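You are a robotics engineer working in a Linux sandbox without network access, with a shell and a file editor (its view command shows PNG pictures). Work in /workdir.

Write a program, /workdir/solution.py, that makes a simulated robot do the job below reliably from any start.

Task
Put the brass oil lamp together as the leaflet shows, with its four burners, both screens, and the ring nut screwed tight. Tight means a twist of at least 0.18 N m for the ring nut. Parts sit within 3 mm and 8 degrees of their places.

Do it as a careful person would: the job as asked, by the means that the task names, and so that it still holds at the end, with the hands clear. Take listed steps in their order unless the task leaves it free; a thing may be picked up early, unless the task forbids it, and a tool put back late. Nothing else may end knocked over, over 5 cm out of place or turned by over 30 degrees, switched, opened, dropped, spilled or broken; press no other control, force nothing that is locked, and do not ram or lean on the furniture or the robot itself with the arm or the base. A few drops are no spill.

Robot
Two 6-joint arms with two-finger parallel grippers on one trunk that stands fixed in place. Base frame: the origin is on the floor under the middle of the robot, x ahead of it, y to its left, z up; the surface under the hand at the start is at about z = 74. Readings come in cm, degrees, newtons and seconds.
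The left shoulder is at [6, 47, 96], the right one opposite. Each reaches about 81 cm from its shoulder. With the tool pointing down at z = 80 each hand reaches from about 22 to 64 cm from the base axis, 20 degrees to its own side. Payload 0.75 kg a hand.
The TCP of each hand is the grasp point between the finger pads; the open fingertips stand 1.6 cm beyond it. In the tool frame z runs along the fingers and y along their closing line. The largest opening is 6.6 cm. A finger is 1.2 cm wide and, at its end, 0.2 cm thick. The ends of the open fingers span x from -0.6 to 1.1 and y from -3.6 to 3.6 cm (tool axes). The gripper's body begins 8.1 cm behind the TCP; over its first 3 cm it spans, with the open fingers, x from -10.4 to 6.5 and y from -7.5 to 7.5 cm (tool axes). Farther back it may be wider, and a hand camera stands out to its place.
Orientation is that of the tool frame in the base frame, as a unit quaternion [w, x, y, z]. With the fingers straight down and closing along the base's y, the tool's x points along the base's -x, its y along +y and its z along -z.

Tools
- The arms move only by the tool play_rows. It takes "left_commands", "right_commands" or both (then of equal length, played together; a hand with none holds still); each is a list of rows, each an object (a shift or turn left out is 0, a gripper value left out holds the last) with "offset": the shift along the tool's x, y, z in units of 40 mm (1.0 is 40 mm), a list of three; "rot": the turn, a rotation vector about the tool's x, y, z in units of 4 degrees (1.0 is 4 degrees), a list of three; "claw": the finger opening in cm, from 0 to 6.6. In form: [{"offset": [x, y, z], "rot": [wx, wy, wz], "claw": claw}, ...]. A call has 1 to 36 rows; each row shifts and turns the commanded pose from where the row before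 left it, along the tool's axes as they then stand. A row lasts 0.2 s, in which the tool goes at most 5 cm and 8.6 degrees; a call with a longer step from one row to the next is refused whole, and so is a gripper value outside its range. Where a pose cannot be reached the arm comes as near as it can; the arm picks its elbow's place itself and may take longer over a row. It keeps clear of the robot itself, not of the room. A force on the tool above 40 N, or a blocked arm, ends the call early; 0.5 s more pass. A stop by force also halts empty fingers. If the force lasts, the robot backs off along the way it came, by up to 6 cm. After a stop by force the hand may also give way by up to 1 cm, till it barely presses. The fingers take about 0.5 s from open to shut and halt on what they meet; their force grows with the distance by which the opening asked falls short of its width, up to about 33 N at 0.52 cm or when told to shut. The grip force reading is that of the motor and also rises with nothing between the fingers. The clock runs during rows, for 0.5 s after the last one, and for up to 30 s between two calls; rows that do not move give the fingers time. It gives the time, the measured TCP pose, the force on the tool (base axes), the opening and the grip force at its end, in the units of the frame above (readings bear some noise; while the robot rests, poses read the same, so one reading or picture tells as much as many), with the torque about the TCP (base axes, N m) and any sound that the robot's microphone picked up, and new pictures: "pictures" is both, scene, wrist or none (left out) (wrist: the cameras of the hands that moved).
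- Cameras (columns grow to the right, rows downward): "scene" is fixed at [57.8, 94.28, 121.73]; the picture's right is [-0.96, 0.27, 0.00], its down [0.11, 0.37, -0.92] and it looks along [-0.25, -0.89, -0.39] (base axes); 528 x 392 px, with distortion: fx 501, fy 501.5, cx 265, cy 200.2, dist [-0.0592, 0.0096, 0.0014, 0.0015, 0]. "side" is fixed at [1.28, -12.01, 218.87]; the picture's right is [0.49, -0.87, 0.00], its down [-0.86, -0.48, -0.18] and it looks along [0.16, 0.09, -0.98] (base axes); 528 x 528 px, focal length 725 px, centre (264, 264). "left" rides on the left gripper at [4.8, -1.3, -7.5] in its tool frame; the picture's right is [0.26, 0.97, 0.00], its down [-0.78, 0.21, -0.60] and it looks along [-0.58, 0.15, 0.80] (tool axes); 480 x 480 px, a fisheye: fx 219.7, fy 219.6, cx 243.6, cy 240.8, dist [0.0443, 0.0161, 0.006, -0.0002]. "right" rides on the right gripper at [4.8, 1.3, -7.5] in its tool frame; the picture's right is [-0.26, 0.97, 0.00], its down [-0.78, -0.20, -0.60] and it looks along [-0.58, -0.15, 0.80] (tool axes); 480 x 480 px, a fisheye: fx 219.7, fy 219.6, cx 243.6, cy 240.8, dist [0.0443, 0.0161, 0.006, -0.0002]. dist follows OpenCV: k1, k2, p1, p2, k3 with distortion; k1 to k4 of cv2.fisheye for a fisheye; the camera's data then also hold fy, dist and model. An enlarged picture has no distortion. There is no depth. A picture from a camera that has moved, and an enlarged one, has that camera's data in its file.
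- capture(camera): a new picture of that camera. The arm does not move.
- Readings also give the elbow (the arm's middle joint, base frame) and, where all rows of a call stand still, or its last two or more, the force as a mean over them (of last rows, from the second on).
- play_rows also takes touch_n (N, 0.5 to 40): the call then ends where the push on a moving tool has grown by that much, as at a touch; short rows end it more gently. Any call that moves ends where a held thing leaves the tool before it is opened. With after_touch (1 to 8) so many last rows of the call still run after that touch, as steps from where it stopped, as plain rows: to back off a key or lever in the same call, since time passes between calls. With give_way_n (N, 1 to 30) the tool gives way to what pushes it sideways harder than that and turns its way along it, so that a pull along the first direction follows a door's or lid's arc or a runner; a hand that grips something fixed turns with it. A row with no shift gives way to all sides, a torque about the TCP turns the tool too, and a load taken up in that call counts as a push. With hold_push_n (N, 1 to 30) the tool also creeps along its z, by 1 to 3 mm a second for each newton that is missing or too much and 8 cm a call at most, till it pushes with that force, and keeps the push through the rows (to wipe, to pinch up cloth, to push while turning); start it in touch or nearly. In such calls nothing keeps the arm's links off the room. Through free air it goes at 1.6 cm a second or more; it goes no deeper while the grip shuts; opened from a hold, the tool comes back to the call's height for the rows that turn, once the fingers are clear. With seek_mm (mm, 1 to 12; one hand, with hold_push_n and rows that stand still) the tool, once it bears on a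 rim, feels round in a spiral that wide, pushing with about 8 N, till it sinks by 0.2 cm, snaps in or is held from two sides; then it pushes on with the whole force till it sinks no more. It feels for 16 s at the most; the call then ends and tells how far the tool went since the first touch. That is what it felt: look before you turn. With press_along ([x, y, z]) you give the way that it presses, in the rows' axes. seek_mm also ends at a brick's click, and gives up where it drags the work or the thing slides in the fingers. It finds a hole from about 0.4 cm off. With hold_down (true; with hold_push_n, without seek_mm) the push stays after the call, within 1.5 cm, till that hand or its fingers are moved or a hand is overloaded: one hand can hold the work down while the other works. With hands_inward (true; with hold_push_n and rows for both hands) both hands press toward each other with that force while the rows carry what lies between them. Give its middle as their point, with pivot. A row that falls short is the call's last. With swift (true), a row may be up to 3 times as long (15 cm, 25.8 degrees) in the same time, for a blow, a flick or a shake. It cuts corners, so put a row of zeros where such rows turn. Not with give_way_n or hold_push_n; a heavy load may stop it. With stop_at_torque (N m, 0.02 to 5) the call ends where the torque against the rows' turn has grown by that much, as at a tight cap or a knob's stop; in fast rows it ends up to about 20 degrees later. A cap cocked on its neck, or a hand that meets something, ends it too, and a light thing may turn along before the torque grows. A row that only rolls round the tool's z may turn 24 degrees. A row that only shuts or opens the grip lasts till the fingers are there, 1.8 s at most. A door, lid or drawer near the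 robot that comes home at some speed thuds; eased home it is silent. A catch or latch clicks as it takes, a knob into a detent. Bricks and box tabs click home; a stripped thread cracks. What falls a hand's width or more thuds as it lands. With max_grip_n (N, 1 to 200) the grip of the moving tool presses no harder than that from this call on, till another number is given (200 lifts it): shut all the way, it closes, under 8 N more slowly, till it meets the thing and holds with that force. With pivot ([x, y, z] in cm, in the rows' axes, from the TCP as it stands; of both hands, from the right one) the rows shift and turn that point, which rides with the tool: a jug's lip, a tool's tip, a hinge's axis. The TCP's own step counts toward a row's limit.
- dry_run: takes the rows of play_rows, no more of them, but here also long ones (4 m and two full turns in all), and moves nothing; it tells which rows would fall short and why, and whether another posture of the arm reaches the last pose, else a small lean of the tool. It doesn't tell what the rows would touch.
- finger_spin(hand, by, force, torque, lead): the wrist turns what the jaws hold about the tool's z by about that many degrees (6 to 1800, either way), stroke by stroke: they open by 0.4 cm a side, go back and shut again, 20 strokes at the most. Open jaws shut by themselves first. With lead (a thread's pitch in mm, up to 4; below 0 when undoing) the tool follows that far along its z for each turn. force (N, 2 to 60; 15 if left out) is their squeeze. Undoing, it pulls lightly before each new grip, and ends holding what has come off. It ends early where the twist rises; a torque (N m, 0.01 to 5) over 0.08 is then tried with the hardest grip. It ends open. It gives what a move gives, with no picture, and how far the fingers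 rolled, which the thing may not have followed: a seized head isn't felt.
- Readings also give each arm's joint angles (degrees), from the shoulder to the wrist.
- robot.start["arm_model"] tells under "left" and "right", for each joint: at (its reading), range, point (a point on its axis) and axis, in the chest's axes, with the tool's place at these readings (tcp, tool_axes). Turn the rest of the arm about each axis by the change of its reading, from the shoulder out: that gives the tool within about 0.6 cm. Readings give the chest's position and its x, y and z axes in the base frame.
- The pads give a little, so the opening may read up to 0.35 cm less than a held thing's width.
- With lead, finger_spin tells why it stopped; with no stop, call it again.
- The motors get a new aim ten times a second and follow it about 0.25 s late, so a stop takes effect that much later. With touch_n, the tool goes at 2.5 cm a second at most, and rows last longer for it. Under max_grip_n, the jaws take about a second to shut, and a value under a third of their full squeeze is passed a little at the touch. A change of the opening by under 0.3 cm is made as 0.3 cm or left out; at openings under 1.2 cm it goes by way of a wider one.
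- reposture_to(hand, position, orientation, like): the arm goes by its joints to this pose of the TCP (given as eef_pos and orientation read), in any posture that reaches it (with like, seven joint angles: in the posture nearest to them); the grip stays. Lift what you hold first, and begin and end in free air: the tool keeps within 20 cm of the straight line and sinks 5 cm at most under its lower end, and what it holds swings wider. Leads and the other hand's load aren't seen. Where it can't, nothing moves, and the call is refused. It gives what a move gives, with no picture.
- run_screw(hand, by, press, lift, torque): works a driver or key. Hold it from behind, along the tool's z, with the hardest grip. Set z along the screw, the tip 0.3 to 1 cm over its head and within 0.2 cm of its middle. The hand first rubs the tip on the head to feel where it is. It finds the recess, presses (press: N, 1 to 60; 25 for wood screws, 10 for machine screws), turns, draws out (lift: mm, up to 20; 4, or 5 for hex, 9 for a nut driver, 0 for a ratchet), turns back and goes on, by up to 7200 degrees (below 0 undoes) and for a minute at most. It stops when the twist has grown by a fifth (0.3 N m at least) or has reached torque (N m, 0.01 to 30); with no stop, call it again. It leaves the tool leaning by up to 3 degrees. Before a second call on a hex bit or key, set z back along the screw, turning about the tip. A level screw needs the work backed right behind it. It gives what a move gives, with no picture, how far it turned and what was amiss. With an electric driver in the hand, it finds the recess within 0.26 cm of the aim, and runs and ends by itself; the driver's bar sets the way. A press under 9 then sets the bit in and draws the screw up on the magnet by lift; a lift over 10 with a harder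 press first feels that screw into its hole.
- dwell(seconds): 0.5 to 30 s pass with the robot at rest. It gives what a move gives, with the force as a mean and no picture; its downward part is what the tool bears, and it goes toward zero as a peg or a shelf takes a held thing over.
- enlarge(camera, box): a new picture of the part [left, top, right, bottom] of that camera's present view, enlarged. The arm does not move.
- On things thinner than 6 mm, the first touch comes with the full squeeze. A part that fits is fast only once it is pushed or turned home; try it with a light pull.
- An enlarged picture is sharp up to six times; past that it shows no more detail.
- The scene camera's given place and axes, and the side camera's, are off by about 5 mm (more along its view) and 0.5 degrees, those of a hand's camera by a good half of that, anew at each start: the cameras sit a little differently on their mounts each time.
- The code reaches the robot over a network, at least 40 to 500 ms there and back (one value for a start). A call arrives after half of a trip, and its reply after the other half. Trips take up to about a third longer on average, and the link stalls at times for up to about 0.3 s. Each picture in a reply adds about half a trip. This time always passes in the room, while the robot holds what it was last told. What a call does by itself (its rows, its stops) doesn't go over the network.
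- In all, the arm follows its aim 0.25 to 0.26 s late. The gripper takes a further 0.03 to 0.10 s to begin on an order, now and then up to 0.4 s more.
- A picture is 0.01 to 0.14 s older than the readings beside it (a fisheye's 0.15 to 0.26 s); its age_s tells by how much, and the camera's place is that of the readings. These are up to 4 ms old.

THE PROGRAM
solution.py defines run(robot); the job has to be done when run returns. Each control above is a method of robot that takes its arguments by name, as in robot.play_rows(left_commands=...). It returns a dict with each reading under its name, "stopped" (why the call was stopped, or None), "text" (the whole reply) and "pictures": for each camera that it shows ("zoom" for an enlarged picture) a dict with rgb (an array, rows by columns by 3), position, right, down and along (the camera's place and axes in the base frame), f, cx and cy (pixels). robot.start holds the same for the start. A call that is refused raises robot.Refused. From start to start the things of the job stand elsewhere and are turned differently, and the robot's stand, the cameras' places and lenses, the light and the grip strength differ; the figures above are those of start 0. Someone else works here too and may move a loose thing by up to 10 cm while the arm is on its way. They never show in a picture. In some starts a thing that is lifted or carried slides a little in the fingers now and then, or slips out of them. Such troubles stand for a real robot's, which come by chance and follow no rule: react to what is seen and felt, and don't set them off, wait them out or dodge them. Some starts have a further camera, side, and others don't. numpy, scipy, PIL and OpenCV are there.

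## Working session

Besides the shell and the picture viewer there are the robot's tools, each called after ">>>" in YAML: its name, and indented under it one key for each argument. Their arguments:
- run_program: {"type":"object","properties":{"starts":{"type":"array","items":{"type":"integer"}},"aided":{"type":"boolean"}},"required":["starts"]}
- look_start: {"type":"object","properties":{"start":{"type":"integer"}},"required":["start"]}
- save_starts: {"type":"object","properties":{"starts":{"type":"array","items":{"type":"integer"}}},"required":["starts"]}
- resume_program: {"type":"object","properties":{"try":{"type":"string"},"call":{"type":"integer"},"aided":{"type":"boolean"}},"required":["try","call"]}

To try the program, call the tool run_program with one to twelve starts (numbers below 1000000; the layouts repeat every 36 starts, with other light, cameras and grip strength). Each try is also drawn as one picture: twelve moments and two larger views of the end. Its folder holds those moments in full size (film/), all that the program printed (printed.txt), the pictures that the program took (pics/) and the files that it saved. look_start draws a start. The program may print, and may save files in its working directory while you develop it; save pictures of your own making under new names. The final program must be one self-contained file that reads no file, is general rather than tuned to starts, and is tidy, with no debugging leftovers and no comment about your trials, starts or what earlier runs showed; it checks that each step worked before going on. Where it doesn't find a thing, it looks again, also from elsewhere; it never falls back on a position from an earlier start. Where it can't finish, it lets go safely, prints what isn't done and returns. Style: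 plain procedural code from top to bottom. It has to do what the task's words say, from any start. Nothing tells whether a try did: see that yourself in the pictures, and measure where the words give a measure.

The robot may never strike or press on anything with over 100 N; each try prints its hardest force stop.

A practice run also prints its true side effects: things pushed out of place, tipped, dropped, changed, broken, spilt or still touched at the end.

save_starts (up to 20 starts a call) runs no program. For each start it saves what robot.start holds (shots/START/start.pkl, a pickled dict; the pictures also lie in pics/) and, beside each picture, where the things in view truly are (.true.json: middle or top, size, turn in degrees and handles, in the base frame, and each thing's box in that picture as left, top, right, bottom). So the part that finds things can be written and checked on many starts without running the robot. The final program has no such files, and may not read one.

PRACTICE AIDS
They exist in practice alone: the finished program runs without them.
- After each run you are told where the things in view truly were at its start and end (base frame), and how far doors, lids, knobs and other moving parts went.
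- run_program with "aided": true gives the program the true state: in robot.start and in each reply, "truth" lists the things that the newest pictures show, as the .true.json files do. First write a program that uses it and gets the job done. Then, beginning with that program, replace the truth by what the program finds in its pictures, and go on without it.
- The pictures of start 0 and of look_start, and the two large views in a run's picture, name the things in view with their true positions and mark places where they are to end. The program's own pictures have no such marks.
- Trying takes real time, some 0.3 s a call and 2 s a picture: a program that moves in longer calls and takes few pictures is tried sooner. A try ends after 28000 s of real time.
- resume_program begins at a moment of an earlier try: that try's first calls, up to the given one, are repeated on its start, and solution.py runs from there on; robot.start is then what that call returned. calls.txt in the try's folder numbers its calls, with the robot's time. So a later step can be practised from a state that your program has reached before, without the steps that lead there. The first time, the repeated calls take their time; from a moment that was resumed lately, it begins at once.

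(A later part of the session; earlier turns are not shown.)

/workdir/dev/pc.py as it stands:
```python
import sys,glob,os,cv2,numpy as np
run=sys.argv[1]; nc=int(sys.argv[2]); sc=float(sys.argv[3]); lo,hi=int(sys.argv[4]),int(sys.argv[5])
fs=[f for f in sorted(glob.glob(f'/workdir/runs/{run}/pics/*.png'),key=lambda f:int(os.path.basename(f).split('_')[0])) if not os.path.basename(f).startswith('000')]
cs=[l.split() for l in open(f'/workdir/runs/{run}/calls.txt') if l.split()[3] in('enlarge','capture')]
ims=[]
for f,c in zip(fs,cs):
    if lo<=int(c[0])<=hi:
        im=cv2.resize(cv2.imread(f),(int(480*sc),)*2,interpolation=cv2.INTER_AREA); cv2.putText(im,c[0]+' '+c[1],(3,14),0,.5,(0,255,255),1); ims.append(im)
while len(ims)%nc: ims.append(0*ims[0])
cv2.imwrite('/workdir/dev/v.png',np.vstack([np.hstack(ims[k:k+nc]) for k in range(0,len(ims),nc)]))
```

>>> run_program:
  starts: [3000,3001,3002,3003,3004,3005,3006,3007,3008,3009,3010,3011]

```text
start 3000: the program ran to its end; ended at 1373 s after 879 calls; force stops 0; side effects: none; picture: runs/055_start3000/film.png
truly, at the start (base frame, cm): lamp foot middle [38.8, 3.8, 84.5], turned 42.0 degrees; baluster stem middle [58.2, 0.8, 76.2], turned -23.0 degrees; drip dish middle [41.1, 29.6, 75.2], turned 93.0 degrees; oil font middle [69.8, 24.2, 76.1], turned 76.0 degrees; wick burner middle [61.5, -36.0, 75.6], turned -3.0 degrees; wick burner middle [59.0, -17.2, 75.6], turned -46.0 degrees; wick burner middle [65.4, -27.6, 75.6], turned -149.0 degrees; wick burner middle [36.4, -35.9, 75.6], turned 100.0 degrees; copper lid middle [57.4, 27.5, 74.9], turned -72.0 degrees; screen bracket middle [52.9, -10.2, 74.7], turned 91.0 degrees; ball spacer middle [30.2, -26.1, 75.4], turned -65.0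 degrees; green screen middle [49.0, -23.8, 78.2], turned -91.0 degrees; green screen middle [48.8, -29.8, 78.2], turned -91.0 degrees; ring nut middle [65.8, -10.3, 74.9], turned 34.0 degrees; burner holder middle [43.1, -26.4, 74.8], turned -91.0 degrees
truly, at the end (base frame, cm): lamp foot middle [34.9, -6.8, 84.5], turned 42.0 degrees; baluster stem middle [34.9, -6.8, 78.8], turned 36.0 degrees; drip dish middle [34.9, -6.8, 82.3], turned -58.0 degrees; oil font middle [34.9, -6.8, 85.6], turned 44.0 degrees; wick burner middle [28.7, -6.7, 87.1], turned 27.0 degrees; wick burner middle [41.1, -6.9, 87.1], turned -2.0 degrees; wick burner middle [34.7, -13.0, 87.1], turned -106.0 degrees; wick burner middle [35.0, -0.6, 87.1], turned 79.0 degrees; copper lid middle [34.9, -6.8, 88.6], turned -82.0 degrees; screen bracket middle [34.9, -6.8, 90.2], turned 134.0 degrees; ball spacer middle [34.9, -6.8, 92.3], turned 9.0 degrees; green screen middle [29.7, -1.4, 93.4], turned -46.0 degrees; green screen middle [40.1, -12.2, 93.4], turned -46.0 degrees; ring nut middle [34.9, -6.7, 96.7], turned 53.0 degrees; burner holder middle [43.1, -26.4, 74.8], turned -91.0 degrees
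the arm was stopped: stopped in row 5 (left hand): the held thing left the tool; the commanded pose is now the measured one
the lamp is put together

start 3001: the program ran to its end; ended at 1864 s after 963 calls; force stops 0; side effects: none; picture: runs/055_start3001/film.png
truly, at the start (base frame, cm): lamp foot middle [43.5, 9.0, 84.5], turned -90.0 degrees; baluster stem middle [26.8, 6.7, 76.2], turned -72.0 degrees; drip dish middle [34.2, 50.7, 75.2], turned -135.0 degrees; oil font middle [43.6, 25.4, 76.1], turned -138.0 degrees; wick burner middle [24.7, -5.3, 75.6], turned 66.0 degrees; wick burner middle [37.3, -18.7, 75.6], turned 17.0 degrees; wick burner middle [35.8, -23.8, 75.6], turned 82.0 degrees; wick burner middle [59.6, -13.1, 75.6], turned -144.0 degrees; copper lid middle [60.3, 41.3, 74.9], turned -55.0 degrees; screen bracket middle [55.0, 2.4, 74.7], turned -90.0 degrees; ball spacer middle [30.7, -22.8, 75.4], turned 157.0 degrees; green screen middle [42.9, -5.6, 78.2], turned -91.0 degrees; green screen middle [42.8, -11.6, 78.2], turned -91.0 degrees; ring nut middle [47.1, -24.8, 74.9], turned 22.0 degrees; burner holder middle [37.1, -8.2, 74.8], turned -91.0 degrees; leaflet middle [75.2, 3.0, 87.3], turned -84.0 degrees
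truly, at the end (base frame, cm): lamp foot middle [32.4, 9.8, 84.5], turned -92.0 degrees; baluster stem middle [32.4, 9.8, 78.8], turned 167.0 degrees; drip dish middle [32.4, 9.9, 82.3], turned 15.0 degrees; oil font middle [32.4, 9.9, 85.6], turned -114.0 degrees; wick burner middle [30.3, 15.7, 87.1], turned -167.0 degrees; wick burner middle [26.6, 7.7, 87.1], turned 30.0 degrees; wick burner middle [38.3, 12.1, 87.1], turned -167.0 degrees; wick burner middle [34.6, 4.1, 87.1], turned -117.0 degrees; copper lid middle [32.4, 9.8, 88.6], turned -115.0 degrees; screen bracket middle [32.4, 9.8, 90.2], turned -25.0 degrees; ball spacer middle [32.4, 9.8, 92.3], turned -115.0 degrees; green screen middle [25.6, 13.0, 93.4], turned -25.0 degrees; green screen middle [39.4, 6.5, 93.4], turned -25.0 degrees; ring nut middle [32.4, 9.9, 96.7], turned 97.0 degrees
the font is not between the fingers
the font is not where it was seen
the lamp is put together

start 3002: the program ran to its end; ended at 1521 s after 876 calls; force stops 0; side effects: none; picture: runs/055_start3002/film.png
truly, at the start (base frame, cm): lamp foot middle [56.7, 7.6, 84.5], turned 32.0 degrees; baluster stem middle [35.4, 6.1, 76.2], turned -138.0 degrees; drip dish middle [41.9, 43.4, 75.2], turned -173.0 degrees; oil font middle [56.3, 26.3, 76.1], turned 0.0 degrees; wick burner middle [43.4, 17.0, 75.6], turned -112.0 degrees; wick burner middle [60.0, -28.2, 75.6], turned 155.0 degrees; wick burner middle [43.9, 9.9, 75.6], turned 102.0 degrees; wick burner middle [61.2, -6.1, 75.6], turned -76.0 degrees; copper lid middle [65.9, 37.5, 74.9], turned -61.0 degrees; screen bracket middle [49.4, -22.4, 74.7], turned 169.0 degrees; ball spacer middle [36.4, -24.4, 75.4],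 turned -69.0 degrees; green screen middle [47.5, -8.8, 78.2], turned -98.0 degrees; green screen middle [46.6, -14.8, 78.2], turned -98.0 degrees; ring nut middle [54.6, -6.8, 74.9], turned 124.0 degrees; burner holder middle [41.4, -10.7, 74.8], turned -98.0 degrees
truly, at the end (base frame, cm): lamp foot middle [34.1, 6.4, 84.5], turned 33.0 degrees; baluster stem middle [34.2, 6.3, 78.8], turned 42.0 degrees; drip dish middle [34.1, 6.3, 82.3], turned -158.0 degrees; oil font middle [34.1, 6.3, 85.6], turned -14.0 degrees; wick burner middle [30.9, 11.7, 87.1], turned -112.0 degrees; wick burner middle [28.7, 3.2, 87.1], turned -175.0 degrees; wick burner middle [39.4, 9.5, 87.1], turned 90.0 degrees; wick burner middle [37.2, 1.0, 87.1], turned -61.0 degrees; copper lid middle [34.1, 6.3, 88.6], turned -106.0 degrees; screen bracket middle [34.1, 6.3, 90.2], turned 165.0 degrees; ball spacer middle [34.1, 6.4, 92.3], turned -99.0 degrees; green screen middle [41.2, 4.5, 93.4], turned -15.0 degrees; green screen middle [26.8, 8.3, 93.4], turned -15.0 degrees; ring nut middle [34.1, 6.4, 96.7], turned 157.0 degrees
the lamp is put together

start 3003: the program ran to its end; ended at 1226 s after 830 calls; force stops 0; side effects: none; picture: runs/055_start3003/film.png
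truly, at the start (base frame, cm): lamp foot middle [38.4, 6.1, 84.5], turned 82.0 degrees; baluster stem middle [52.4, 23.2, 76.2], turned 43.0 degrees; drip dish middle [34.3, 53.4, 75.2], turned 138.0 degrees; oil font middle [39.3, 24.2, 76.1], turned -154.0 degrees; wick burner middle [40.6, -23.7, 75.6], turned 173.0 degrees; wick burner middle [26.5, -1.6, 75.6], turned 160.0 degrees; wick burner middle [28.8, -31.5, 75.6], turned -158.0 degrees; wick burner middle [36.0, -26.9, 75.6], turned 55.0 degrees; copper lid middle [59.1, 44.9, 74.9], turned -104.0 degrees; screen bracket middle [54.2, 4.2, 74.7], turned -98.0 degrees; ball spacer middle [48.3, -28.4, 75.4], turned 126.0 degrees; green screen middle [45.5, -10.3, 78.2], turned -88.0 degrees; green screen middle [45.7, -16.3, 78.2], turned -88.0 degrees; ring nut middle [59.1, -14.7, 74.9], turned -45.0 degrees; burner holder middle [39.8, -13.3, 74.8], turned -88.0 degrees
truly, at the end (base frame, cm): lamp foot middle [35.8, 6.6, 84.5], turned 83.0 degrees; baluster stem middle [35.8, 6.5, 78.8], turned 12.0 degrees; drip dish middle [35.8, 6.6, 82.3], turned 137.0 degrees; oil font middle [35.9, 6.6, 85.6], turned 152.0 degrees; wick burner middle [37.7, 0.7, 87.1], turned -157.0 degrees; wick burner middle [34.1, 12.5, 87.1], turned 88.0 degrees; wick burner middle [41.8, 8.3, 87.1], turned -172.0 degrees; wick burner middle [29.9, 4.8, 87.1], turned 54.0 degrees; copper lid middle [35.9, 6.6, 88.6], turned -164.0 degrees; screen bracket middle [35.9, 6.6, 90.2], turned -28.0 degrees; ball spacer middle [35.9, 6.6, 92.3], turned 124.0 degrees; green screen middle [29.4, 10.0, 93.4], turned -28.0 degrees; green screen middle [42.5, 3.0, 93.4], turned -28.0 degrees; ring nut middle [35.9, 6.6, 96.7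], turned 53.0 degrees; burner holder middle [39.8, -13.3, 74.8], turned -88.0 degrees
the lamp is put together

start 3004: the program ran to its end; ended at 1357 s after 906 calls; force stops 1, the hardest at 40 N; side effects: none; picture: runs/055_start3004/film.png
truly, at the start (base frame, cm): lamp foot middle [39.2, 9.0, 84.5], turned -101.0 degrees; baluster stem middle [41.9, -11.6, 76.2], turned -93.0 degrees; drip dish middle [40.1, 35.5, 75.2], turned -23.0 degrees; oil font middle [58.6, 12.6, 76.1], turned -65.0 degrees; wick burner middle [50.0, -0.9, 75.6], turned 57.0 degrees; wick burner middle [58.5, -12.4, 75.6], turned 161.0 degrees; wick burner middle [39.2, -37.2, 75.6], turned 90.0 degrees; wick burner middle [47.7, -9.2, 75.6], turned -79.0 degrees; copper lid middle [59.4, 34.1, 74.9], turned -81.0 degrees; screen bracket middle [52.0, -40.4, 74.7], turned -29.0 degrees; ball spacer middle [34.4, -34.2, 75.4], turned -3.0 degrees; green screen middle [55.8, -21.7, 78.2], turned -98.0 degrees; green screen middle [55.0, -27.6, 78.2], turned -98.0 degrees; ring nut middle [58.5, -4.6, 74.9], turned 132.0 degrees; burner holder middle [49.8, -23.6, 74.8], turned -98.0 degrees
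truly, at the end (base frame, cm): lamp foot middle [34.1, -5.5, 84.5], turned -101.0 degrees; baluster stem middle [34.1, -5.5, 78.8], turned -108.0 degrees; drip dish middle [34.1, -5.5, 82.3], turned -9.0 degrees; oil font middle [34.1, -5.5, 85.6], turned -105.0 degrees; wick burner middle [31.1, -0.1, 87.1], turned 71.0 degrees; wick burner middle [28.8, -8.6, 87.1], turned -170.0 degrees; wick burner middle [37.2, -11.0, 87.1], turned 164.0 degrees; wick burner middle [39.5, -2.5, 87.1], turned -65.0 degrees; copper lid middle [34.1, -5.5, 88.6], turned -121.0 degrees; screen bracket middle [34.1, -5.5, 90.2], turned -16.0 degrees; ball spacer middle [34.1, -5.5, 92.3], turned 57.0 degrees; green screen middle [26.8, -3.4, 93.4], turned -16.0 degrees; green screen middle [41.3, -7.6, 93.4], turned -16.0 degrees; ring nut middle [34.2, -5.5, 96.8], turned 30.0 degrees; burner holder middle [49.8, -23.6, 74.8], turned -98.0 degrees
the lamp is put together

start 3005: the program ran to its end; ended at 1420 s after 893 calls; force stops 0; side effects: none; picture: runs/055_start3005/film.png
truly, at the start (base frame, cm): lamp foot middle [40.7, -2.9, 84.5], turned 80.0 degrees; baluster stem middle [46.0, 23.0, 76.2], turned -146.0 degrees; drip dish middle [31.7, 24.4, 75.2], turned 79.0 degrees; oil font middle [49.8, 12.7, 76.1], turned -95.0 degrees; wick burner middle [52.8, -14.2, 75.6], turned -122.0 degrees; wick burner middle [38.6, -36.6, 75.6], turned -8.0 degrees; wick burner middle [38.9, -12.9, 75.6], turned -86.0 degrees; wick burner middle [53.1, -24.2, 75.6], turned -70.0 degrees; copper lid middle [61.7, 25.1, 74.9], turned -92.0 degrees; screen bracket middle [55.7, -38.0, 74.7], turned -112.0 degrees; ball spacer middle [31.3, -34.1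, 75.4], turned 119.0 degrees; green screen middle [43.5, -21.5, 78.2], turned -90.0 degrees; green screen middle [43.5, -27.5, 78.2], turned -90.0 degrees; ring nut middle [33.1, -50.3, 74.9], turned 86.0 degrees; burner holder middle [37.8, -24.2, 74.8], turned -90.0 degrees
truly, at the end (base frame, cm): lamp foot middle [33.0, 5.3, 84.5], turned 82.0 degrees; baluster stem middle [33.0, 5.3, 78.8], turned -147.0 degrees; drip dish middle [33.0, 5.3, 82.3], turned -74.0 degrees; oil font middle [33.0, 5.3, 85.6], turned -135.0 degrees; wick burner middle [33.0, -0.9, 87.1], turned -107.0 degrees; wick burner middle [33.1, 11.5, 87.1], turned -83.0 degrees; wick burner middle [26.8, 5.3, 87.1], turned -72.0 degrees; wick burner middle [39.2, 5.3, 87.1], turned -31.0 degrees; copper lid middle [33.0, 5.3, 88.6], turned -137.0 degrees; screen bracket middle [33.0, 5.3, 90.2], turned -46.0 degrees; ball spacer middle [33.0, 5.3, 92.3], turned 105.0 degrees; green screen middle [27.8, 10.6, 93.4], turned -46.0 degrees; green screen middle [38.2, 0.0, 93.4], turned -46.0 degrees; ring nut middle [33.0, 5.3, 96.7], turned -141.0 degrees; burner holder middle [37.7, -24.3, 74.8], turned -91.0 degrees
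the dish is not between the fingers
the dish is not where it was seen
the arm was stopped: stopped in row 8 (right hand): the held thing left the tool; the commanded pose is now the measured one
the lamp is put together

start 3006: the program ran to its end; ended at 1436 s after 798 calls; force stops 0; side effects: none; picture: runs/055_start3006/film.png
truly, at the start (base frame, cm): lamp foot middle [27.1, -4.3, 84.5], turned 57.0 degrees; baluster stem middle [46.6, 9.5, 76.2], turned -52.0 degrees; drip dish middle [30.0, 36.7, 75.2], turned 176.0 degrees; oil font middle [35.7, 12.8, 76.1], turned 111.0 degrees; wick burner middle [38.3, -13.9, 75.6], turned 7.0 degrees; wick burner middle [52.1, -21.1, 75.6], turned 32.0 degrees; wick burner middle [50.7, -4.2, 75.6], turned 155.0 degrees; wick burner middle [31.4, -30.6, 75.6], turned -164.0 degrees; copper lid middle [48.6, 26.9, 74.9], turned -93.0 degrees; screen bracket middle [45.6, -24.4, 74.7], turned -84.0 degrees; ball spacer middle [30.7, -43.3, 75.4], turned 83.0 degrees; green screen middle [37.2, -19.6, 78.2], turned -91.0 degrees; green screen middle [37.1, -25.6, 78.2], turned -91.0 degrees; ring nut middle [38.4, -42.7, 74.9], turned 33.0 degrees; burner holder middle [31.4, -22.3, 74.8], turned -91.0 degrees; leaflet middle [68.5, -16.9, 87.3], turned -87.0 degrees
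truly, at the end (base frame, cm): lamp foot middle [27.1, -4.3, 84.5], turned 57.0 degrees; baluster stem middle [27.1, -4.4, 78.8], turned -82.0 degrees; drip dish middle [27.0, -4.3, 82.3], turned -5.0 degrees; oil font middle [27.1, -4.4, 85.6], turned 87.0 degrees; wick burner middle [22.9, 0.2, 87.1], turned -39.0 degrees; wick burner middle [31.2, -9.0, 87.1], turned 60.0 degrees; wick burner middle [22.5, -8.5, 87.1], turned 170.0 degrees; wick burner middle [31.7, -0.2, 87.1], turned -121.0 degrees; copper lid middle [27.1, -4.4, 88.6], turned -123.0 degrees; screen bracket middle [27.1, -4.3, 90.2], turned 177.0 degrees; ball spacer middle [27.0, -4.3, 92.3], turned 158.0 degrees; green screen middle [19.4, -4.0, 93.4], turned -3.0 degrees; green screen middle [34.3, -4.7, 93.4], turned -3.0 degrees; ring nut middle [27.0, -4.3, 96.7], turned 144.0 degrees; burner holder middle [31.4, -22.3, 74.8], turned -91.0 degrees
the burner 1 is not where it was seen
the lamp is put together

start 3007: the program ran to its end; ended at 1250 s after 871 calls; force stops 0; side effects: none; picture: runs/055_start3007/film.png
truly, at the start (base frame, cm): lamp foot middle [40.6, 7.7, 84.5], turned 23.0 degrees; baluster stem middle [29.6, 20.0, 76.2], turned -74.0 degrees; drip dish middle [38.0, 41.6, 75.2], turned 6.0 degrees; oil font middle [48.8, 23.3, 76.1], turned 1.0 degrees; wick burner middle [37.2, 21.3, 75.6], turned 175.0 degrees; wick burner middle [52.9, -15.3, 75.6], turned -104.0 degrees; wick burner middle [58.5, -16.7, 75.6], turned -100.0 degrees; wick burner middle [45.1, -24.0, 75.6], turned -56.0 degrees; copper lid middle [52.7, 47.4, 74.9], turned -55.0 degrees; screen bracket middle [52.2, 0.0, 74.7], turned 85.0 degrees; ball spacer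 middle [38.3, -23.1, 75.4], turned -75.0 degrees; green screen middle [42.6, -5.9, 78.2], turned -90.0 degrees; green screen middle [42.7, -11.9, 78.2], turned -90.0 degrees; ring nut middle [27.7, -32.4, 74.9], turned -111.0 degrees; burner holder middle [36.9, -8.7, 74.8], turned -90.0 degrees
truly, at the end (base frame, cm): lamp foot middle [32.5, 9.2, 84.5], turned 24.0 degrees; baluster stem middle [32.5, 9.2, 78.8], turned -59.0 degrees; drip dish middle [32.4, 9.2, 82.3], turned 96.0 degrees; oil font middle [32.5, 9.2, 85.6], turned -29.0 degrees; wick burner middle [30.7, 15.1, 87.1], turned -169.0 degrees; wick burner middle [34.2, 3.2, 87.1], turned -57.0 degrees; wick burner middle [26.5, 7.4, 87.1], turned -54.0 degrees; wick burner middle [38.5, 10.9, 87.1], turned -40.0 degrees; copper lid middle [32.5, 9.2, 88.6], turned -116.0 degrees; screen bracket middle [32.5, 9.2, 90.2], turned 151.0 degrees; ball spacer middle [32.5, 9.2, 92.3], turned -91.0 degrees; green screen middle [39.0, 5.5, 93.4], turned -29.0 degrees; green screen middle [26.1, 12.8, 93.4], turned -29.0 degrees; ring nut middle [32.4, 9.2, 96.7], turned 172.0 degrees
the font is not between the fingers
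the font is not where it was seen
the lamp is put together

start 3008: the program ran to its end; ended at 1457 s after 880 calls; force stops 0; side effects: none; picture: runs/055_start3008/film.png
truly, at the start (base frame, cm): lamp foot middle [42.0, 5.8, 84.5], turned 88.0 degrees; baluster stem middle [34.2, 17.6, 76.2], turned -159.0 degrees; drip dish middle [35.1, 41.1, 75.2], turned -172.0 degrees; oil font middle [49.9, 24.0, 76.1], turned 176.0 degrees; wick burner middle [55.8, 0.6, 75.6], turned -19.0 degrees; wick burner middle [58.1, -23.3, 75.6], turned -43.0 degrees; wick burner middle [27.9, 11.3, 75.6], turned -145.0 degrees; wick burner middle [29.1, -2.4, 75.6], turned -30.0 degrees; copper lid middle [63.1, 40.4, 74.9], turned -87.0 degrees; screen bracket middle [59.5, 12.2, 74.7], turned -93.0 degrees; ball spacer middle [32.7, 4.3, 75.4], turned 85.0 degrees; green screen middle [43.4, -10.6, 78.2], turned -98.0 degrees; green screen middle [42.5, -16.5, 78.2], turned -98.0 degrees; ring nut middle [47.9, -29.5, 74.9], turned 3.0 degrees; burner holder middle [37.3, -12.5, 74.8], turned -98.0 degrees
truly, at the end (base frame, cm): lamp foot middle [38.6, 8.7, 84.5], turned 88.0 degrees; baluster stem middle [38.6, 8.7, 78.8], turned 54.0 degrees; drip dish middle [38.6, 8.7, 82.3], turned -158.0 degrees; oil font middle [38.7, 8.7, 85.6], turned 150.0 degrees; wick burner middle [40.3, 2.7, 87.1], turned -4.0 degrees; wick burner middle [32.7, 7.0, 87.1], turned 9.0 degrees; wick burner middle [44.6, 10.4, 87.1], turned 140.0 degrees; wick burner middle [37.0, 14.6, 87.1], turned 0.0 degrees; copper lid middle [38.7, 8.7, 88.6], turned -132.0 degrees; screen bracket middle [38.7, 8.7, 90.2], turned -30.0 degrees; ball spacer middle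 [38.7, 8.7, 92.3], turned 40.0 degrees; green screen middle [45.2, 5.0, 93.4], turned -30.0 degrees; green screen middle [32.3, 12.3, 93.4], turned -30.0 degrees; ring nut middle [38.7, 8.8, 96.7], turned 36.0 degrees; burner holder middle [37.3, -12.6, 74.8], turned -99.0 degrees
the stem is not where it was seen
the arm was stopped: stopped in row 6 (right hand): the held thing left the tool; the commanded pose is now the measured one
the lamp is put together

start 3009: the program ran to its end; ended at 1284 s after 845 calls; force stops 0; side effects: none; picture: runs/055_start3009/film.png
truly, at the start (base frame, cm): lamp foot middle [54.6, 4.6, 84.5], turned -165.0 degrees; baluster stem middle [35.7, 0.8, 76.2], turned -138.0 degrees; drip dish middle [39.5, 30.1, 75.2], turned -144.0 degrees; oil font middle [57.9, 19.8, 76.1], turned 87.0 degrees; wick burner middle [39.4, 15.7, 75.6], turned -78.0 degrees; wick burner middle [30.2, -8.7, 75.6], turned 123.0 degrees; wick burner middle [60.3, -8.8, 75.6], turned 123.0 degrees; wick burner middle [35.3, -8.1, 75.6], turned 159.0 degrees; copper lid middle [66.0, 31.4, 74.9], turned -113.0 degrees; screen bracket middle [57.3, -25.2, 74.7], turned -92.0 degrees; ball spacer middle [29.1, -14.0, 75.4], turned 173.0 degrees; green screen middle [49.5, -23.9, 78.2], turned -121.0 degrees; green screen middle [46.4, -29.1, 78.2], turned -121.0 degrees; ring nut middle [42.6, -6.3, 74.9], turned 0.0 degrees; burner holder middle [43.1, -23.4, 74.8], turned -121.0 degrees
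truly, at the end (base frame, cm): lamp foot middle [34.7, 5.1, 84.5], turned -170.0 degrees; baluster stem middle [34.6, 5.1, 78.8], turned -78.0 degrees; drip dish middle [34.6, 5.2, 82.3], turned 51.0 degrees; oil font middle [34.6, 5.2, 85.6], turned 74.0 degrees; wick burner middle [31.7, 10.6, 87.1], turned -49.0 degrees; wick burner middle [37.6, -0.3, 87.1], turned 124.0 degrees; wick burner middle [29.2, 2.2, 87.1], turned 152.0 degrees; wick burner middle [40.1, 8.1, 87.1], turned 97.0 degrees; copper lid middle [34.6, 5.1, 88.6], turned -159.0 degrees; screen bracket middle [34.6, 5.2, 90.2], turned 164.0 degrees; ball spacer middle [34.6, 5.2, 92.3], turned -172.0 degrees; green screen middle [41.9, 3.1, 93.4], turned -15.0 degrees; green screen middle [27.2, 7.3, 93.4], turned -16.0 degrees; ring nut middle [34.7, 5.2, 96.7], turned 54.0 degrees; burner holder middle [43.1, -23.4, 74.8], turned -121.0 degrees
the lamp is put together

start 3010: the program ran to its end; ended at 1256 s after 856 calls; force stops 0; side effects: none; picture: runs/055_start3010/film.png
truly, at the start (base frame, cm): lamp foot middle [36.8, 2.6, 84.5], turned -175.0 degrees; baluster stem middle [31.6, 15.8, 76.2], turned 148.0 degrees; drip dish middle [36.9, 37.8, 75.2], turned 5.0 degrees; oil font middle [51.1, 11.3, 76.1], turned 0.0 degrees; wick burner middle [30.6, -24.9, 75.6], turned 43.0 degrees; wick burner middle [38.4, -24.1, 75.6], turned -85.0 degrees; wick burner middle [26.2, -31.2, 75.6], turned 141.0 degrees; wick burner middle [38.6, 12.9, 75.6], turned 132.0 degrees; copper lid middle [53.2, 41.7, 74.9], turned -60.0 degrees; screen bracket middle [57.9, -4.4, 74.7], turned -73.0 degrees; ball spacer middle [42.6, -30.5, 75.4], turned -163.0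 degrees; green screen middle [44.3, -9.1, 78.2], turned -80.0 degrees; green screen middle [45.3, -15.0, 78.2], turned -80.0 degrees; ring nut middle [55.8, -26.5, 74.9], turned -73.0 degrees; burner holder middle [39.1, -12.9, 74.8], turned -80.0 degrees; leaflet middle [75.8, -7.4, 87.3], turned -94.0 degrees
truly, at the end (base frame, cm): lamp foot middle [30.1, 3.3, 84.5], turned -177.0 degrees; baluster stem middle [30.1, 3.3, 78.8], turned 132.0 degrees; drip dish middle [30.1, 3.3, 82.3], turned -103.0 degrees; oil font middle [30.1, 3.3, 85.6], turned -30.0 degrees; wick burner middle [24.1, 1.7, 87.1], turned 43.0 degrees; wick burner middle [31.7, -2.6, 87.1], turned -40.0 degrees; wick burner middle [36.1, 4.9, 87.1], turned 140.0 degrees; wick burner middle [28.5, 9.3, 87.1], turned 161.0 degrees; copper lid middle [30.1, 3.3, 88.6], turned -120.0 degrees; screen bracket middle [30.1, 3.3, 90.2], turned -31.0 degrees; ball spacer middle [30.1, 3.3, 92.3], turned -120.0 degrees; green screen middle [36.6, -0.5, 93.4], turned -31.0 degrees; green screen middle [23.7, 7.1, 93.4], turned -31.0 degrees; ring nut middle [30.0, 3.3, 96.7], turned -171.0 degrees; burner holder middle [39.1, -12.9, 74.8], turned -80.0 degrees
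the lamp is put together

start 3011: the program ran to its end; ended at 1205 s after 803 calls; force stops 0; side effects: none; picture: runs/055_start3011/film.png
truly, at the start (base frame, cm): lamp foot middle [30.3, 4.6, 84.5], turned -10.0 degrees; baluster stem middle [41.6, 4.3, 76.2], turned 40.0 degrees; drip dish middle [35.5, 29.1, 75.2], turned 38.0 degrees; oil font middle [55.4, 25.5, 76.1], turned 92.0 degrees; wick burner middle [43.5, -35.4, 75.6], turned -38.0 degrees; wick burner middle [52.1, -18.0, 75.6], turned 152.0 degrees; wick burner middle [53.4, -12.8, 75.6], turned -113.0 degrees; wick burner middle [45.2, -4.2, 75.6], turned -91.0 degrees; copper lid middle [54.0, 36.2, 74.9], turned -80.0 degrees; screen bracket middle [52.8, -33.1, 74.7], turned 82.0 degrees; ball spacer middle [30.5, -9.6, 75.4], turned -8.0 degrees; green screen middle [43.8, -18.1, 78.2], turned -90.0 degrees; green screen middle [43.7, -24.4, 78.2], turned -90.0 degrees; ring nut middle [45.7, -12.4, 74.9], turned -15.0 degrees; burner holder middle [38.0, -21.1, 74.8], turned -90.0 degrees; leaflet middle [71.2, -11.2, 87.3], turned -89.0 degrees
truly, at the end (base frame, cm): lamp foot middle [30.3, 4.6, 84.5], turned -11.0 degrees; baluster stem middle [30.3, 4.6, 78.8], turned 10.0 degrees; drip dish middle [30.3, 4.6, 82.3], turned 53.0 degrees; oil font middle [30.3, 4.6, 85.6], turned 45.0 degrees; wick burner middle [30.3, 10.9, 87.1], turned -98.0 degrees; wick burner middle [36.5, 4.6, 87.1], turned -147.0 degrees; wick burner middle [24.1, 4.6, 87.1], turned -118.0 degrees; wick burner middle [30.3, -1.6, 87.1], turned -61.0 degrees; copper lid middle [30.3, 4.6, 88.6], turned -125.0 degrees; screen bracket middle [30.3, 4.7, 90.2], turned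 135.0 degrees; ball spacer middle [30.3, 4.7, 92.3], turned 53.0 degrees; green screen middle [25.0, 10.0, 93.4], turned -45.0 degrees; green screen middle [35.6, -0.6, 93.4], turned -45.0 degrees; ring nut middle [30.2, 4.6, 96.7], turned 174.0 degrees; burner holder middle [37.9, -21.0, 74.8], turned -90.0 degrees
the lamp is put together
```

```bash
cd /workdir; grep -v -E "^[0-9]+ [0-9.]+ s (play_rows|enlarge|capture|reposture_to)$" runs/055_start3004/calls.txt | head -20 | cut -c1-250; cat runs/055_start3004/printed.txt | tail -3 | cut -c1-200; ls runs/055_start3004 | head; python - <<'E'
from PIL import Image, ImageDraw
import glob
W=Image.new('RGB',(4*400,3*300))
for i,s in enumerate(range(3000,3012)):
    f=sorted(glob.glob(f'/workdir/runs/055_start{s}/film/11_*.png'))[0]
    im=Image.open(f).convert('RGB').crop((200,80,520,320)).resize((400,300),Image.LANCZOS)
    ImageDraw.Draw(im).text((4,4),str(s),fill=(255,255,0)); W.paste(im,(i%4*400,i//4*300))
W.save('/workdir/dev/v.png')
E
```

```text
the lamp is put together
calls.txt
film
film.png
pics
printed.txt
solution.py
```

View /workdir/dev/v.png

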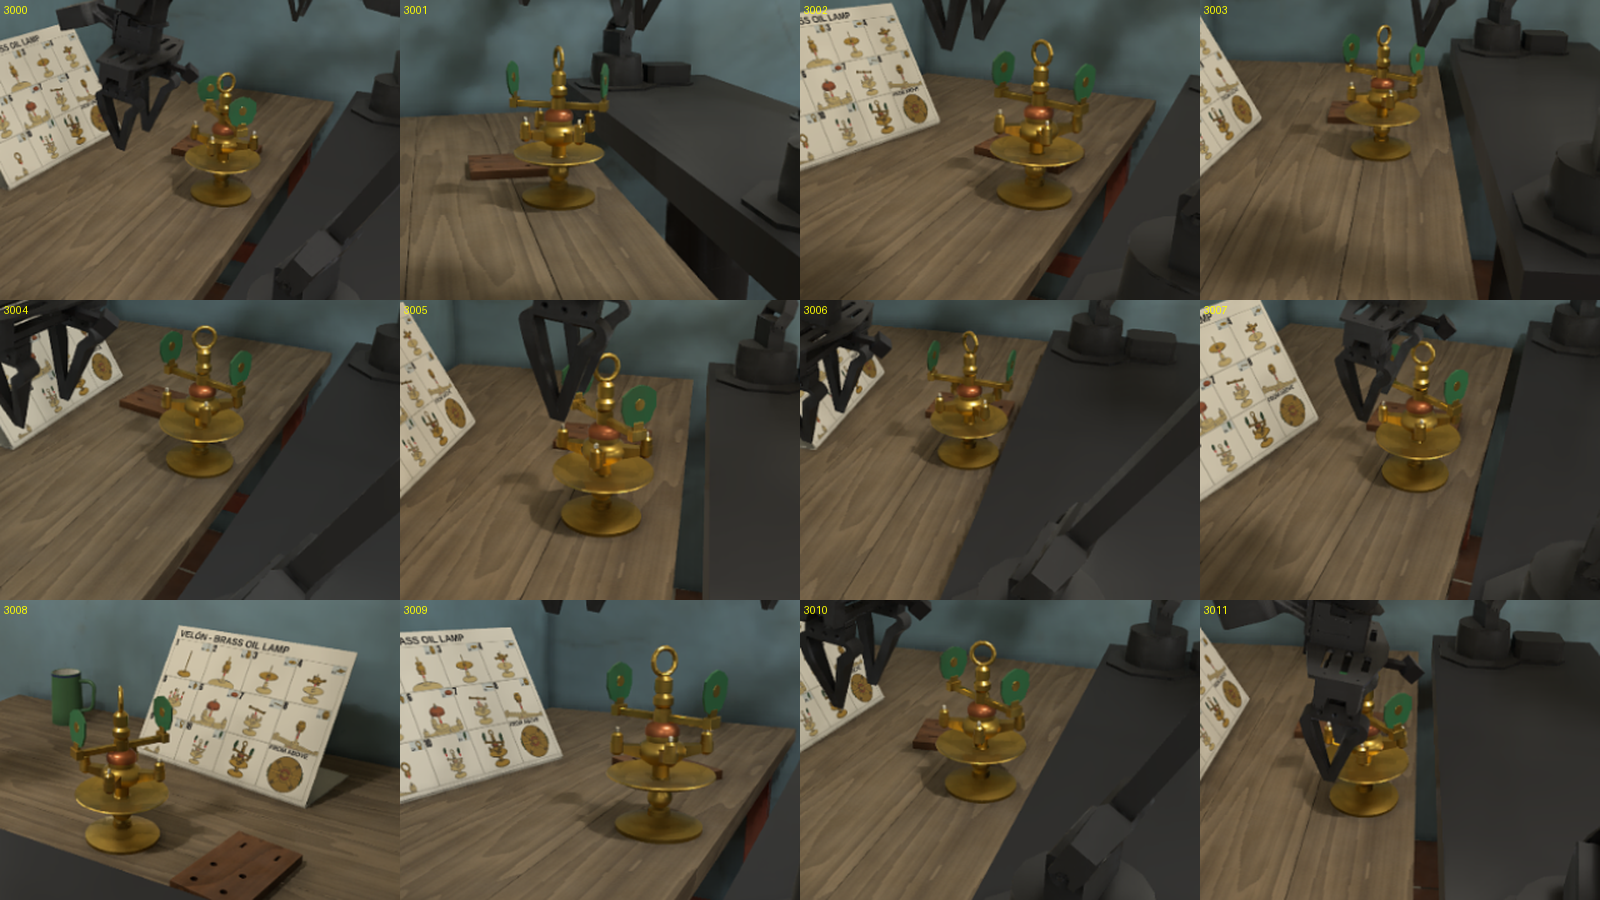

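```bash
cd /workdir; grep reposture runs/055_start3004/calls.txt | awk '{printf "%s@%s ", $1, $2}'; echo; grep reposture runs/051_start2068/calls.txt | awk '{printf "%s@%s ", $1, $2}'; echo; grep -E "> (screw|straighten|inspect|move) " runs/051_start2068/log.txt | awk '{printf "%s:%s%s ", $1,$3,$4}'; echo; ls runs/055_start3004/film; ls runs/055_start3004/pics | sed -n '300,303p'
```

```text
3@6.0 10@12.9 79@106.1 95@168.7 146@243.9 256@400.3 305@469.4 345@529.5 385@583.6 425@641.8 465@699.2 511@768.3 555@833.1 599@898.6 623@945.3 675@1007.1 781@1216.2 784@1225.6 825@1275.7 
2@2.8 4@7.6 11@15.9 76@112.0 92@176.3 144@261.3 211@362.0 260@430.9 300@491.6 340@546.8 380@605.9 420@661.8 466@730.1 510@797.2 554@872.4 578@923.1 725@1199.9 728@1209.0 787@1279.5 
133.0:movestem 244.9:movedish 343.1:movefont 417.8:moveburner 476.3:moveburner 534.0:moveburner 591.2:moveburner 647.7:movelid 715.4:movebracket 781.6:movespacer 852.2:movenut 908.7:movenut 1199.9:movescreen 1268.4:movescreen 
00_0s.png
01_34s.png
02_73s.png
03_162s.png
04_224s.png
05_324s.png
06_419s.png
07_583s.png
08_805s.png
09_996s.png
10_1168s.png
11_1357s.png
268_zoom.png
270_zoom.json
270_zoom.png
271_zoom.json
```

```bash
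cd /workdir; sed -n '655,692p' runs/055_start3004/calls.txt | awk '{printf "%s@%s:%s ", $1, $2, substr($4,1,4)}'; echo; echo; sed -n '165,250p' runs/055_start3004/calls.txt | awk '{printf "%s@%s:%s ", $1, $2, substr($4,1,4)}'; echo; python dev/pc.py 055_start3004 6 0.5 660 700
```

```text
655@988.2:play 656@988.4:enla 657@988.6:enla 658@990.6:play 659@990.8:enla 660@991.0:enla 661@993.4:play 662@993.6:enla 663@993.8:enla 664@995.9:play 665@996.1:enla 666@996.3:enla 667@998.9:play 668@999.0:enla 669@999.2:enla 670@1001.3:play 671@1001.4:enla 672@1001.6:enla 673@1004.0:play 674@1006.3:play 675@1007.1:repo 676@1007.2:enla 677@1007.7:enla 678@1008.2:enla 679@1008.6:enla 680@1009.1:enla 681@1009.5:enla 682@1009.9:enla 683@1014.9:play 684@1017.9:play 685@1021.7:play 686@1021.8:enla 687@1022.3:enla 688@1024.3:play 689@1025.3:play 690@1026.7:play 691@1029.8:play 692@1031.0:play 

165@273.3:play 166@273.4:enla 167@273.7:enla 168@275.5:play 169@275.6:enla 170@275.9:enla 171@277.7:play 172@277.8:enla 173@278.1:enla 174@280.2:play 175@280.3:enla 176@280.5:enla 177@291.1:play 178@292.6:play 179@292.7:enla 180@293.1:enla 181@293.4:enla 182@293.7:enla 183@295.7:play 184@295.8:enla 185@296.0:enla 186@297.9:play 187@298.0:enla 188@298.2:enla 189@300.2:play 190@300.3:enla 191@300.6:enla 192@302.8:play 193@302.9:enla 194@303.2:enla 195@304.2:enla 196@304.9:enla 197@307.1:play 198@307.2:enla 199@307.5:enla 200@309.7:play 201@311.4:play 202@322.7:play 203@324.1:play 204@324.2:enla 205@324.6:enla 206@325.1:enla 207@325.3:enla 208@327.7:play 209@327.8:enla 210@328.1:enla 211@329.9:play 212@330.0:enla 213@330.2:enla 214@332.0:play 215@332.1:enla 216@332.4:enla 217@334.6:play 218@334.7:enla 219@334.9:enla 220@345.6:play 221@347.0:play 222@347.1:enla 223@347.4:enla 224@347.9:enla 225@348.1:enla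 226@350.0:play 227@350.1:enla 228@350.4:enla 229@352.4:play 230@352.5:enla 231@352.7:enla 232@354.4:play 233@354.5:enla 234@354.8:enla 235@357.0:play 236@357.1:enla 237@357.4:enla 238@359.5:play 239@359.6:enla 240@359.9:enla 241@363.5:play 242@363.6:enla 243@363.8:enla 244@367.6:play 245@367.7:enla 246@368.0:enla 247@371.8:play 248@371.9:enla 249@372.2:enla 250@374.0:play 
```

View /workdir/dev/v.png

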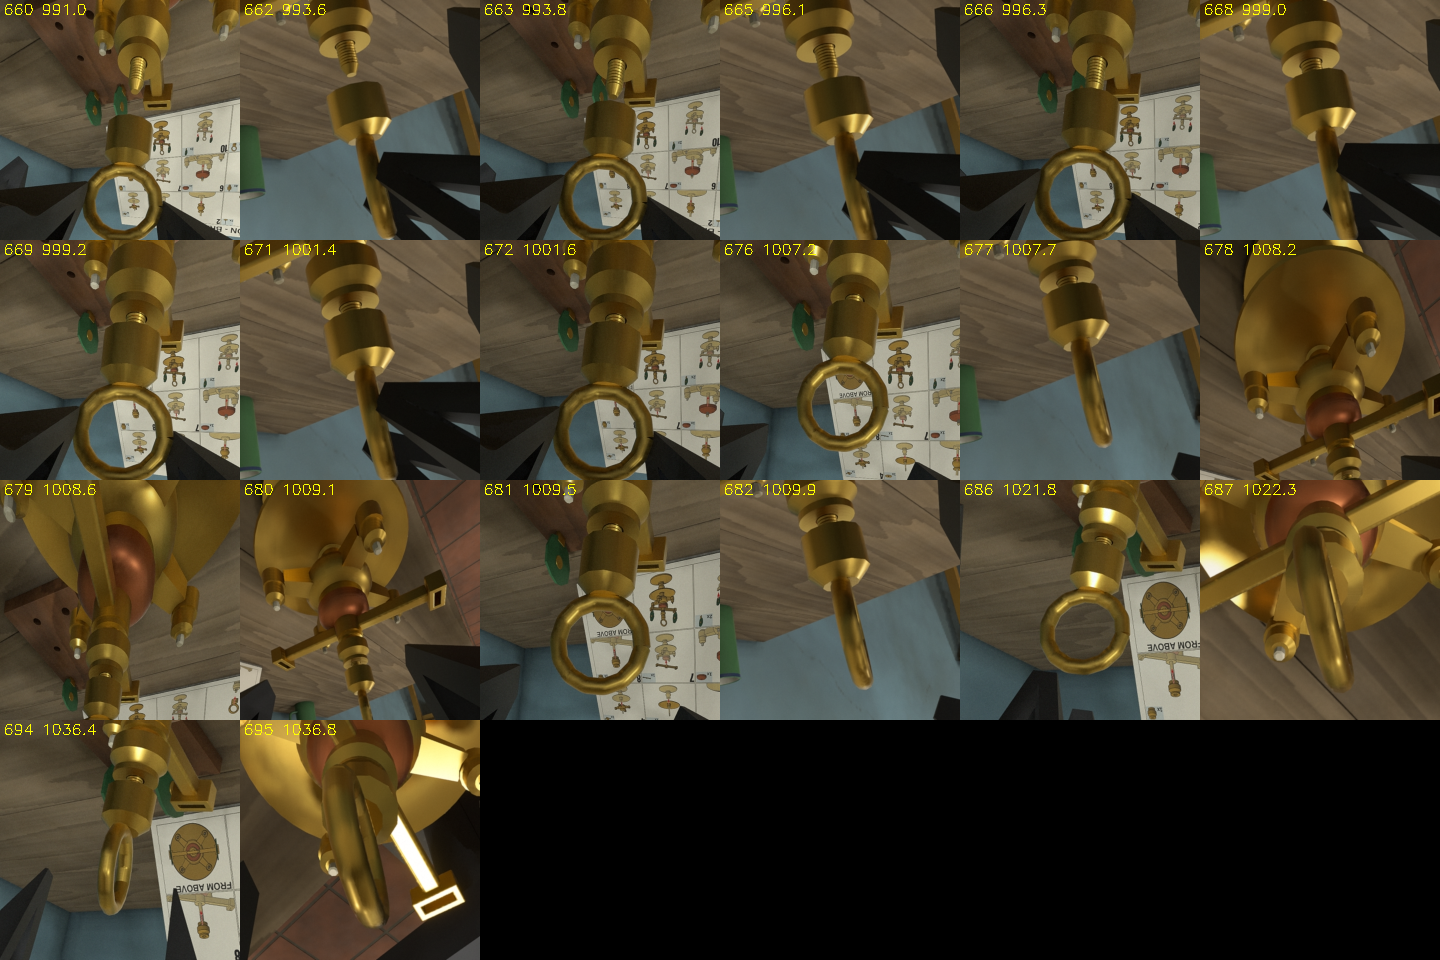

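```bash
cd /workdir; cmp solution.py dev/final_2.py && cat > solution.py <<'E'
def run(robot):
    s = robot.start
    print(s["stopped"], [(k, s[k]) for k in s if "force" in k or "eef_pos" in k or "joint" in k or "width" in k])
E
```

```text
(no output)
```

>>> resume_program:
  try: "055_start3004"
  call: 673

```text
start 3004: the program ran to its end; ended at 1004 s after 0 calls; force stops 1, the hardest at 40 N; side effects: none; picture: runs/056_start3004/film.png
truly, at the start (base frame, cm): lamp foot middle [39.2, 9.0, 84.5], turned -101.0 degrees; baluster stem middle [41.9, -11.6, 76.2], turned -93.0 degrees; drip dish middle [40.1, 35.5, 75.2], turned -23.0 degrees; oil font middle [58.6, 12.6, 76.1], turned -65.0 degrees; wick burner middle [50.0, -0.9, 75.6], turned 57.0 degrees; wick burner middle [58.5, -12.4, 75.6], turned 161.0 degrees; wick burner middle [39.2, -37.2, 75.6], turned 90.0 degrees; wick burner middle [47.7, -9.2, 75.6], turned -79.0 degrees; copper lid middle [59.4, 34.1, 74.9], turned -81.0 degrees; screen bracket middle [52.0, -40.4, 74.7], turned -29.0 degrees; ball spacer middle [34.4, -34.2, 75.4], turned -3.0 degrees; green screen middle [55.8, -21.7, 78.2], turned -98.0 degrees; green screen middle [55.0, -27.6, 78.2], turned -98.0 degrees; ring nut middle [58.5, -4.6, 74.9], turned 132.0 degrees; burner holder middle [49.8, -23.6, 74.8], turned -98.0 degrees
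truly, at the end (base frame, cm): lamp foot middle [34.1, -5.4, 84.5], turned -101.0 degrees; baluster stem middle [34.1, -5.4, 78.8], turned -107.0 degrees; drip dish middle [34.1, -5.5, 82.3], turned -8.0 degrees; oil font middle [34.1, -5.5, 85.6], turned -105.0 degrees; wick burner middle [31.1, -0.1, 87.1], turned 72.0 degrees; wick burner middle [28.8, -8.5, 87.1], turned -170.0 degrees; wick burner middle [37.2, -10.9, 87.1], turned 164.0 degrees; wick burner middle [39.5, -2.4, 87.1], turned -65.0 degrees; copper lid middle [34.1, -5.4, 88.6], turned -120.0 degrees; screen bracket middle [34.1, -5.4, 90.2], turned -15.0 degrees; ball spacer middle [34.1, -5.4, 92.3], turned 57.0 degrees; green screen middle [55.8, -21.7, 78.2], turned -98.0 degrees; green screen middle [55.0, -27.6, 78.2], turned -98.0 degrees; ring nut middle [34.1, -5.4, 97.5], turned 64.0 degrees; burner holder middle [49.8, -23.6, 74.8], turned -98.0 degrees
None [('left_eef_pos', [33.18, -5.2, 99.64]), ('left_wrist_force', [2.1, -6.1, -2.2]), ('left_mean force', [1.83, -6.47, -1.38]), ('left_gripper_width', 5.24), ('left_gripper_force', 0.1), ('left_joint angles', [72.2, 21.7, 0.0, 90.3, -63.4, 33.6, 72.3]), ('right_eef_pos', [30.12, -12.8, 99.23]), ('right_wrist_force', [-1.0, -0.8, 1.3]), ('right_mean force', [-1.01, -1.49, 1.19]), ('right_gripper_width', 6.56), ('right_gripper_force', 0.1), ('right_joint angles', [53.2, -8.1, 0.0, 121.5, 7.2, 27.5, -17.7]), ("left joints allow a turn about the tool's z of", [250.0, -100.0])]
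```

```bash
cd /workdir; cp dev/final_2.py solution.py
```

```text
(no output)
```

```bash
cd /workdir; sed -n '597,654p' runs/055_start3004/calls.txt | awk '{printf "%s@%s:%s ", $1, $2, substr($4,1,1)}'; echo; python dev/pc.py 055_start3004 7 0.45 599 645
```

```text
597@892.9:p 598@897.8:p 599@898.6:r 600@898.7:e 601@900.8:p 602@902.7:p 603@902.8:e 604@904.6:p 605@904.8:e 606@906.3:p 607@907.3:p 608@908.9:p 609@911.3:p 610@911.4:e 611@913.6:e 612@920.8:p 613@920.9:e 614@922.5:e 615@924.8:p 616@926.4:p 617@928.0:p 618@929.1:p 619@931.3:p 620@931.4:e 621@940.6:p 622@944.5:p 623@945.3:r 624@945.5:e 625@947.5:p 626@949.4:p 627@949.5:e 628@951.1:p 629@951.2:e 630@952.7:p 631@953.7:p 632@954.7:p 633@955.8:p 634@956.8:p 635@957.7:p 636@960.1:p 637@960.3:e 638@962.1:e 639@971.3:p 640@972.2:p 641@972.3:e 642@974.6:e 643@978.7:p 644@978.8:e 645@979.2:e 646@979.6:e 647@980.1:e 648@980.3:e 649@983.0:p 650@983.1:e 651@983.4:e 652@985.6:p 653@985.8:e 654@986.0:e 
```

View /workdir/dev/v.png

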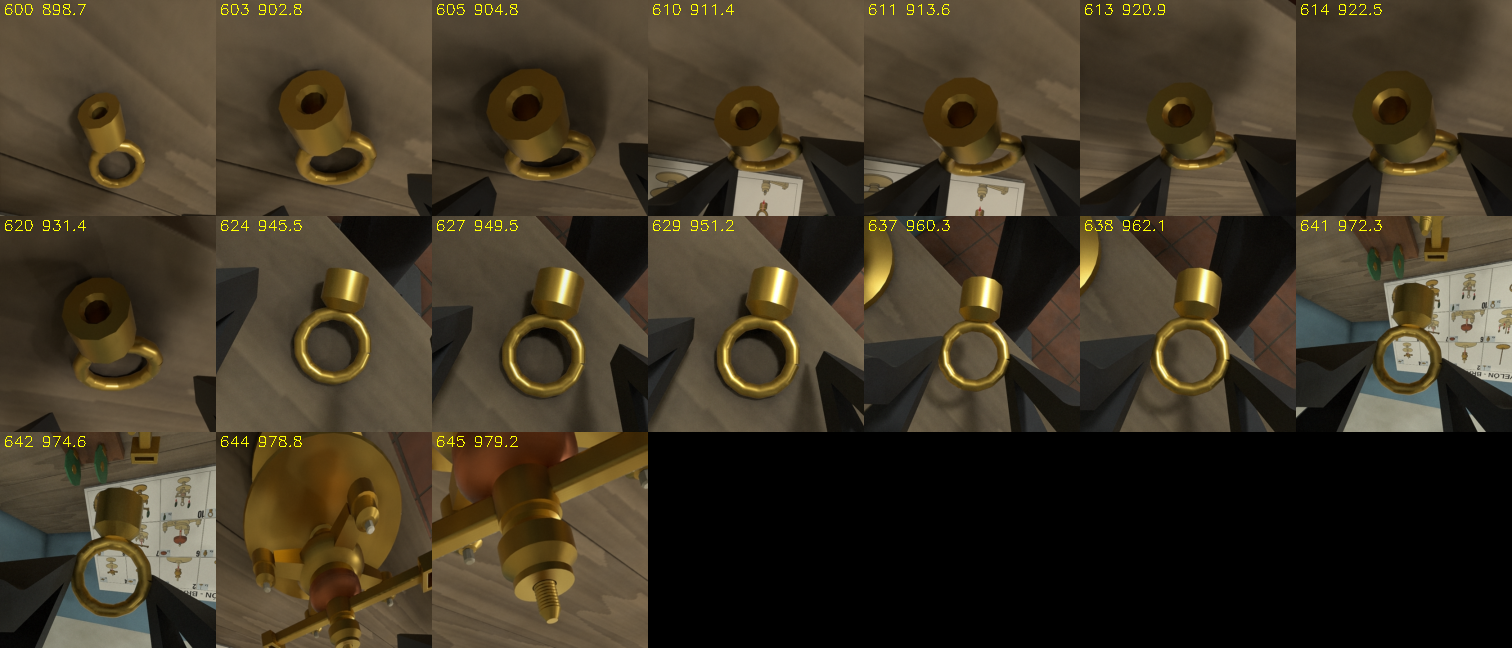

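```bash
cd /workdir; cat > solution.py <<'E'
def run(robot):
    s = robot.start
    print(s["stopped"], s["left_eef_pos"], s["left_wrist_force"], s["left_orientation"], s["left_gripper_width"])
    s = robot.play_rows(left_commands=[{"claw": 0}])
    print(s["stopped"], s["left_eef_pos"], s["left_wrist_force"], s["left_gripper_width"])
E
```

```text
(no output)
```

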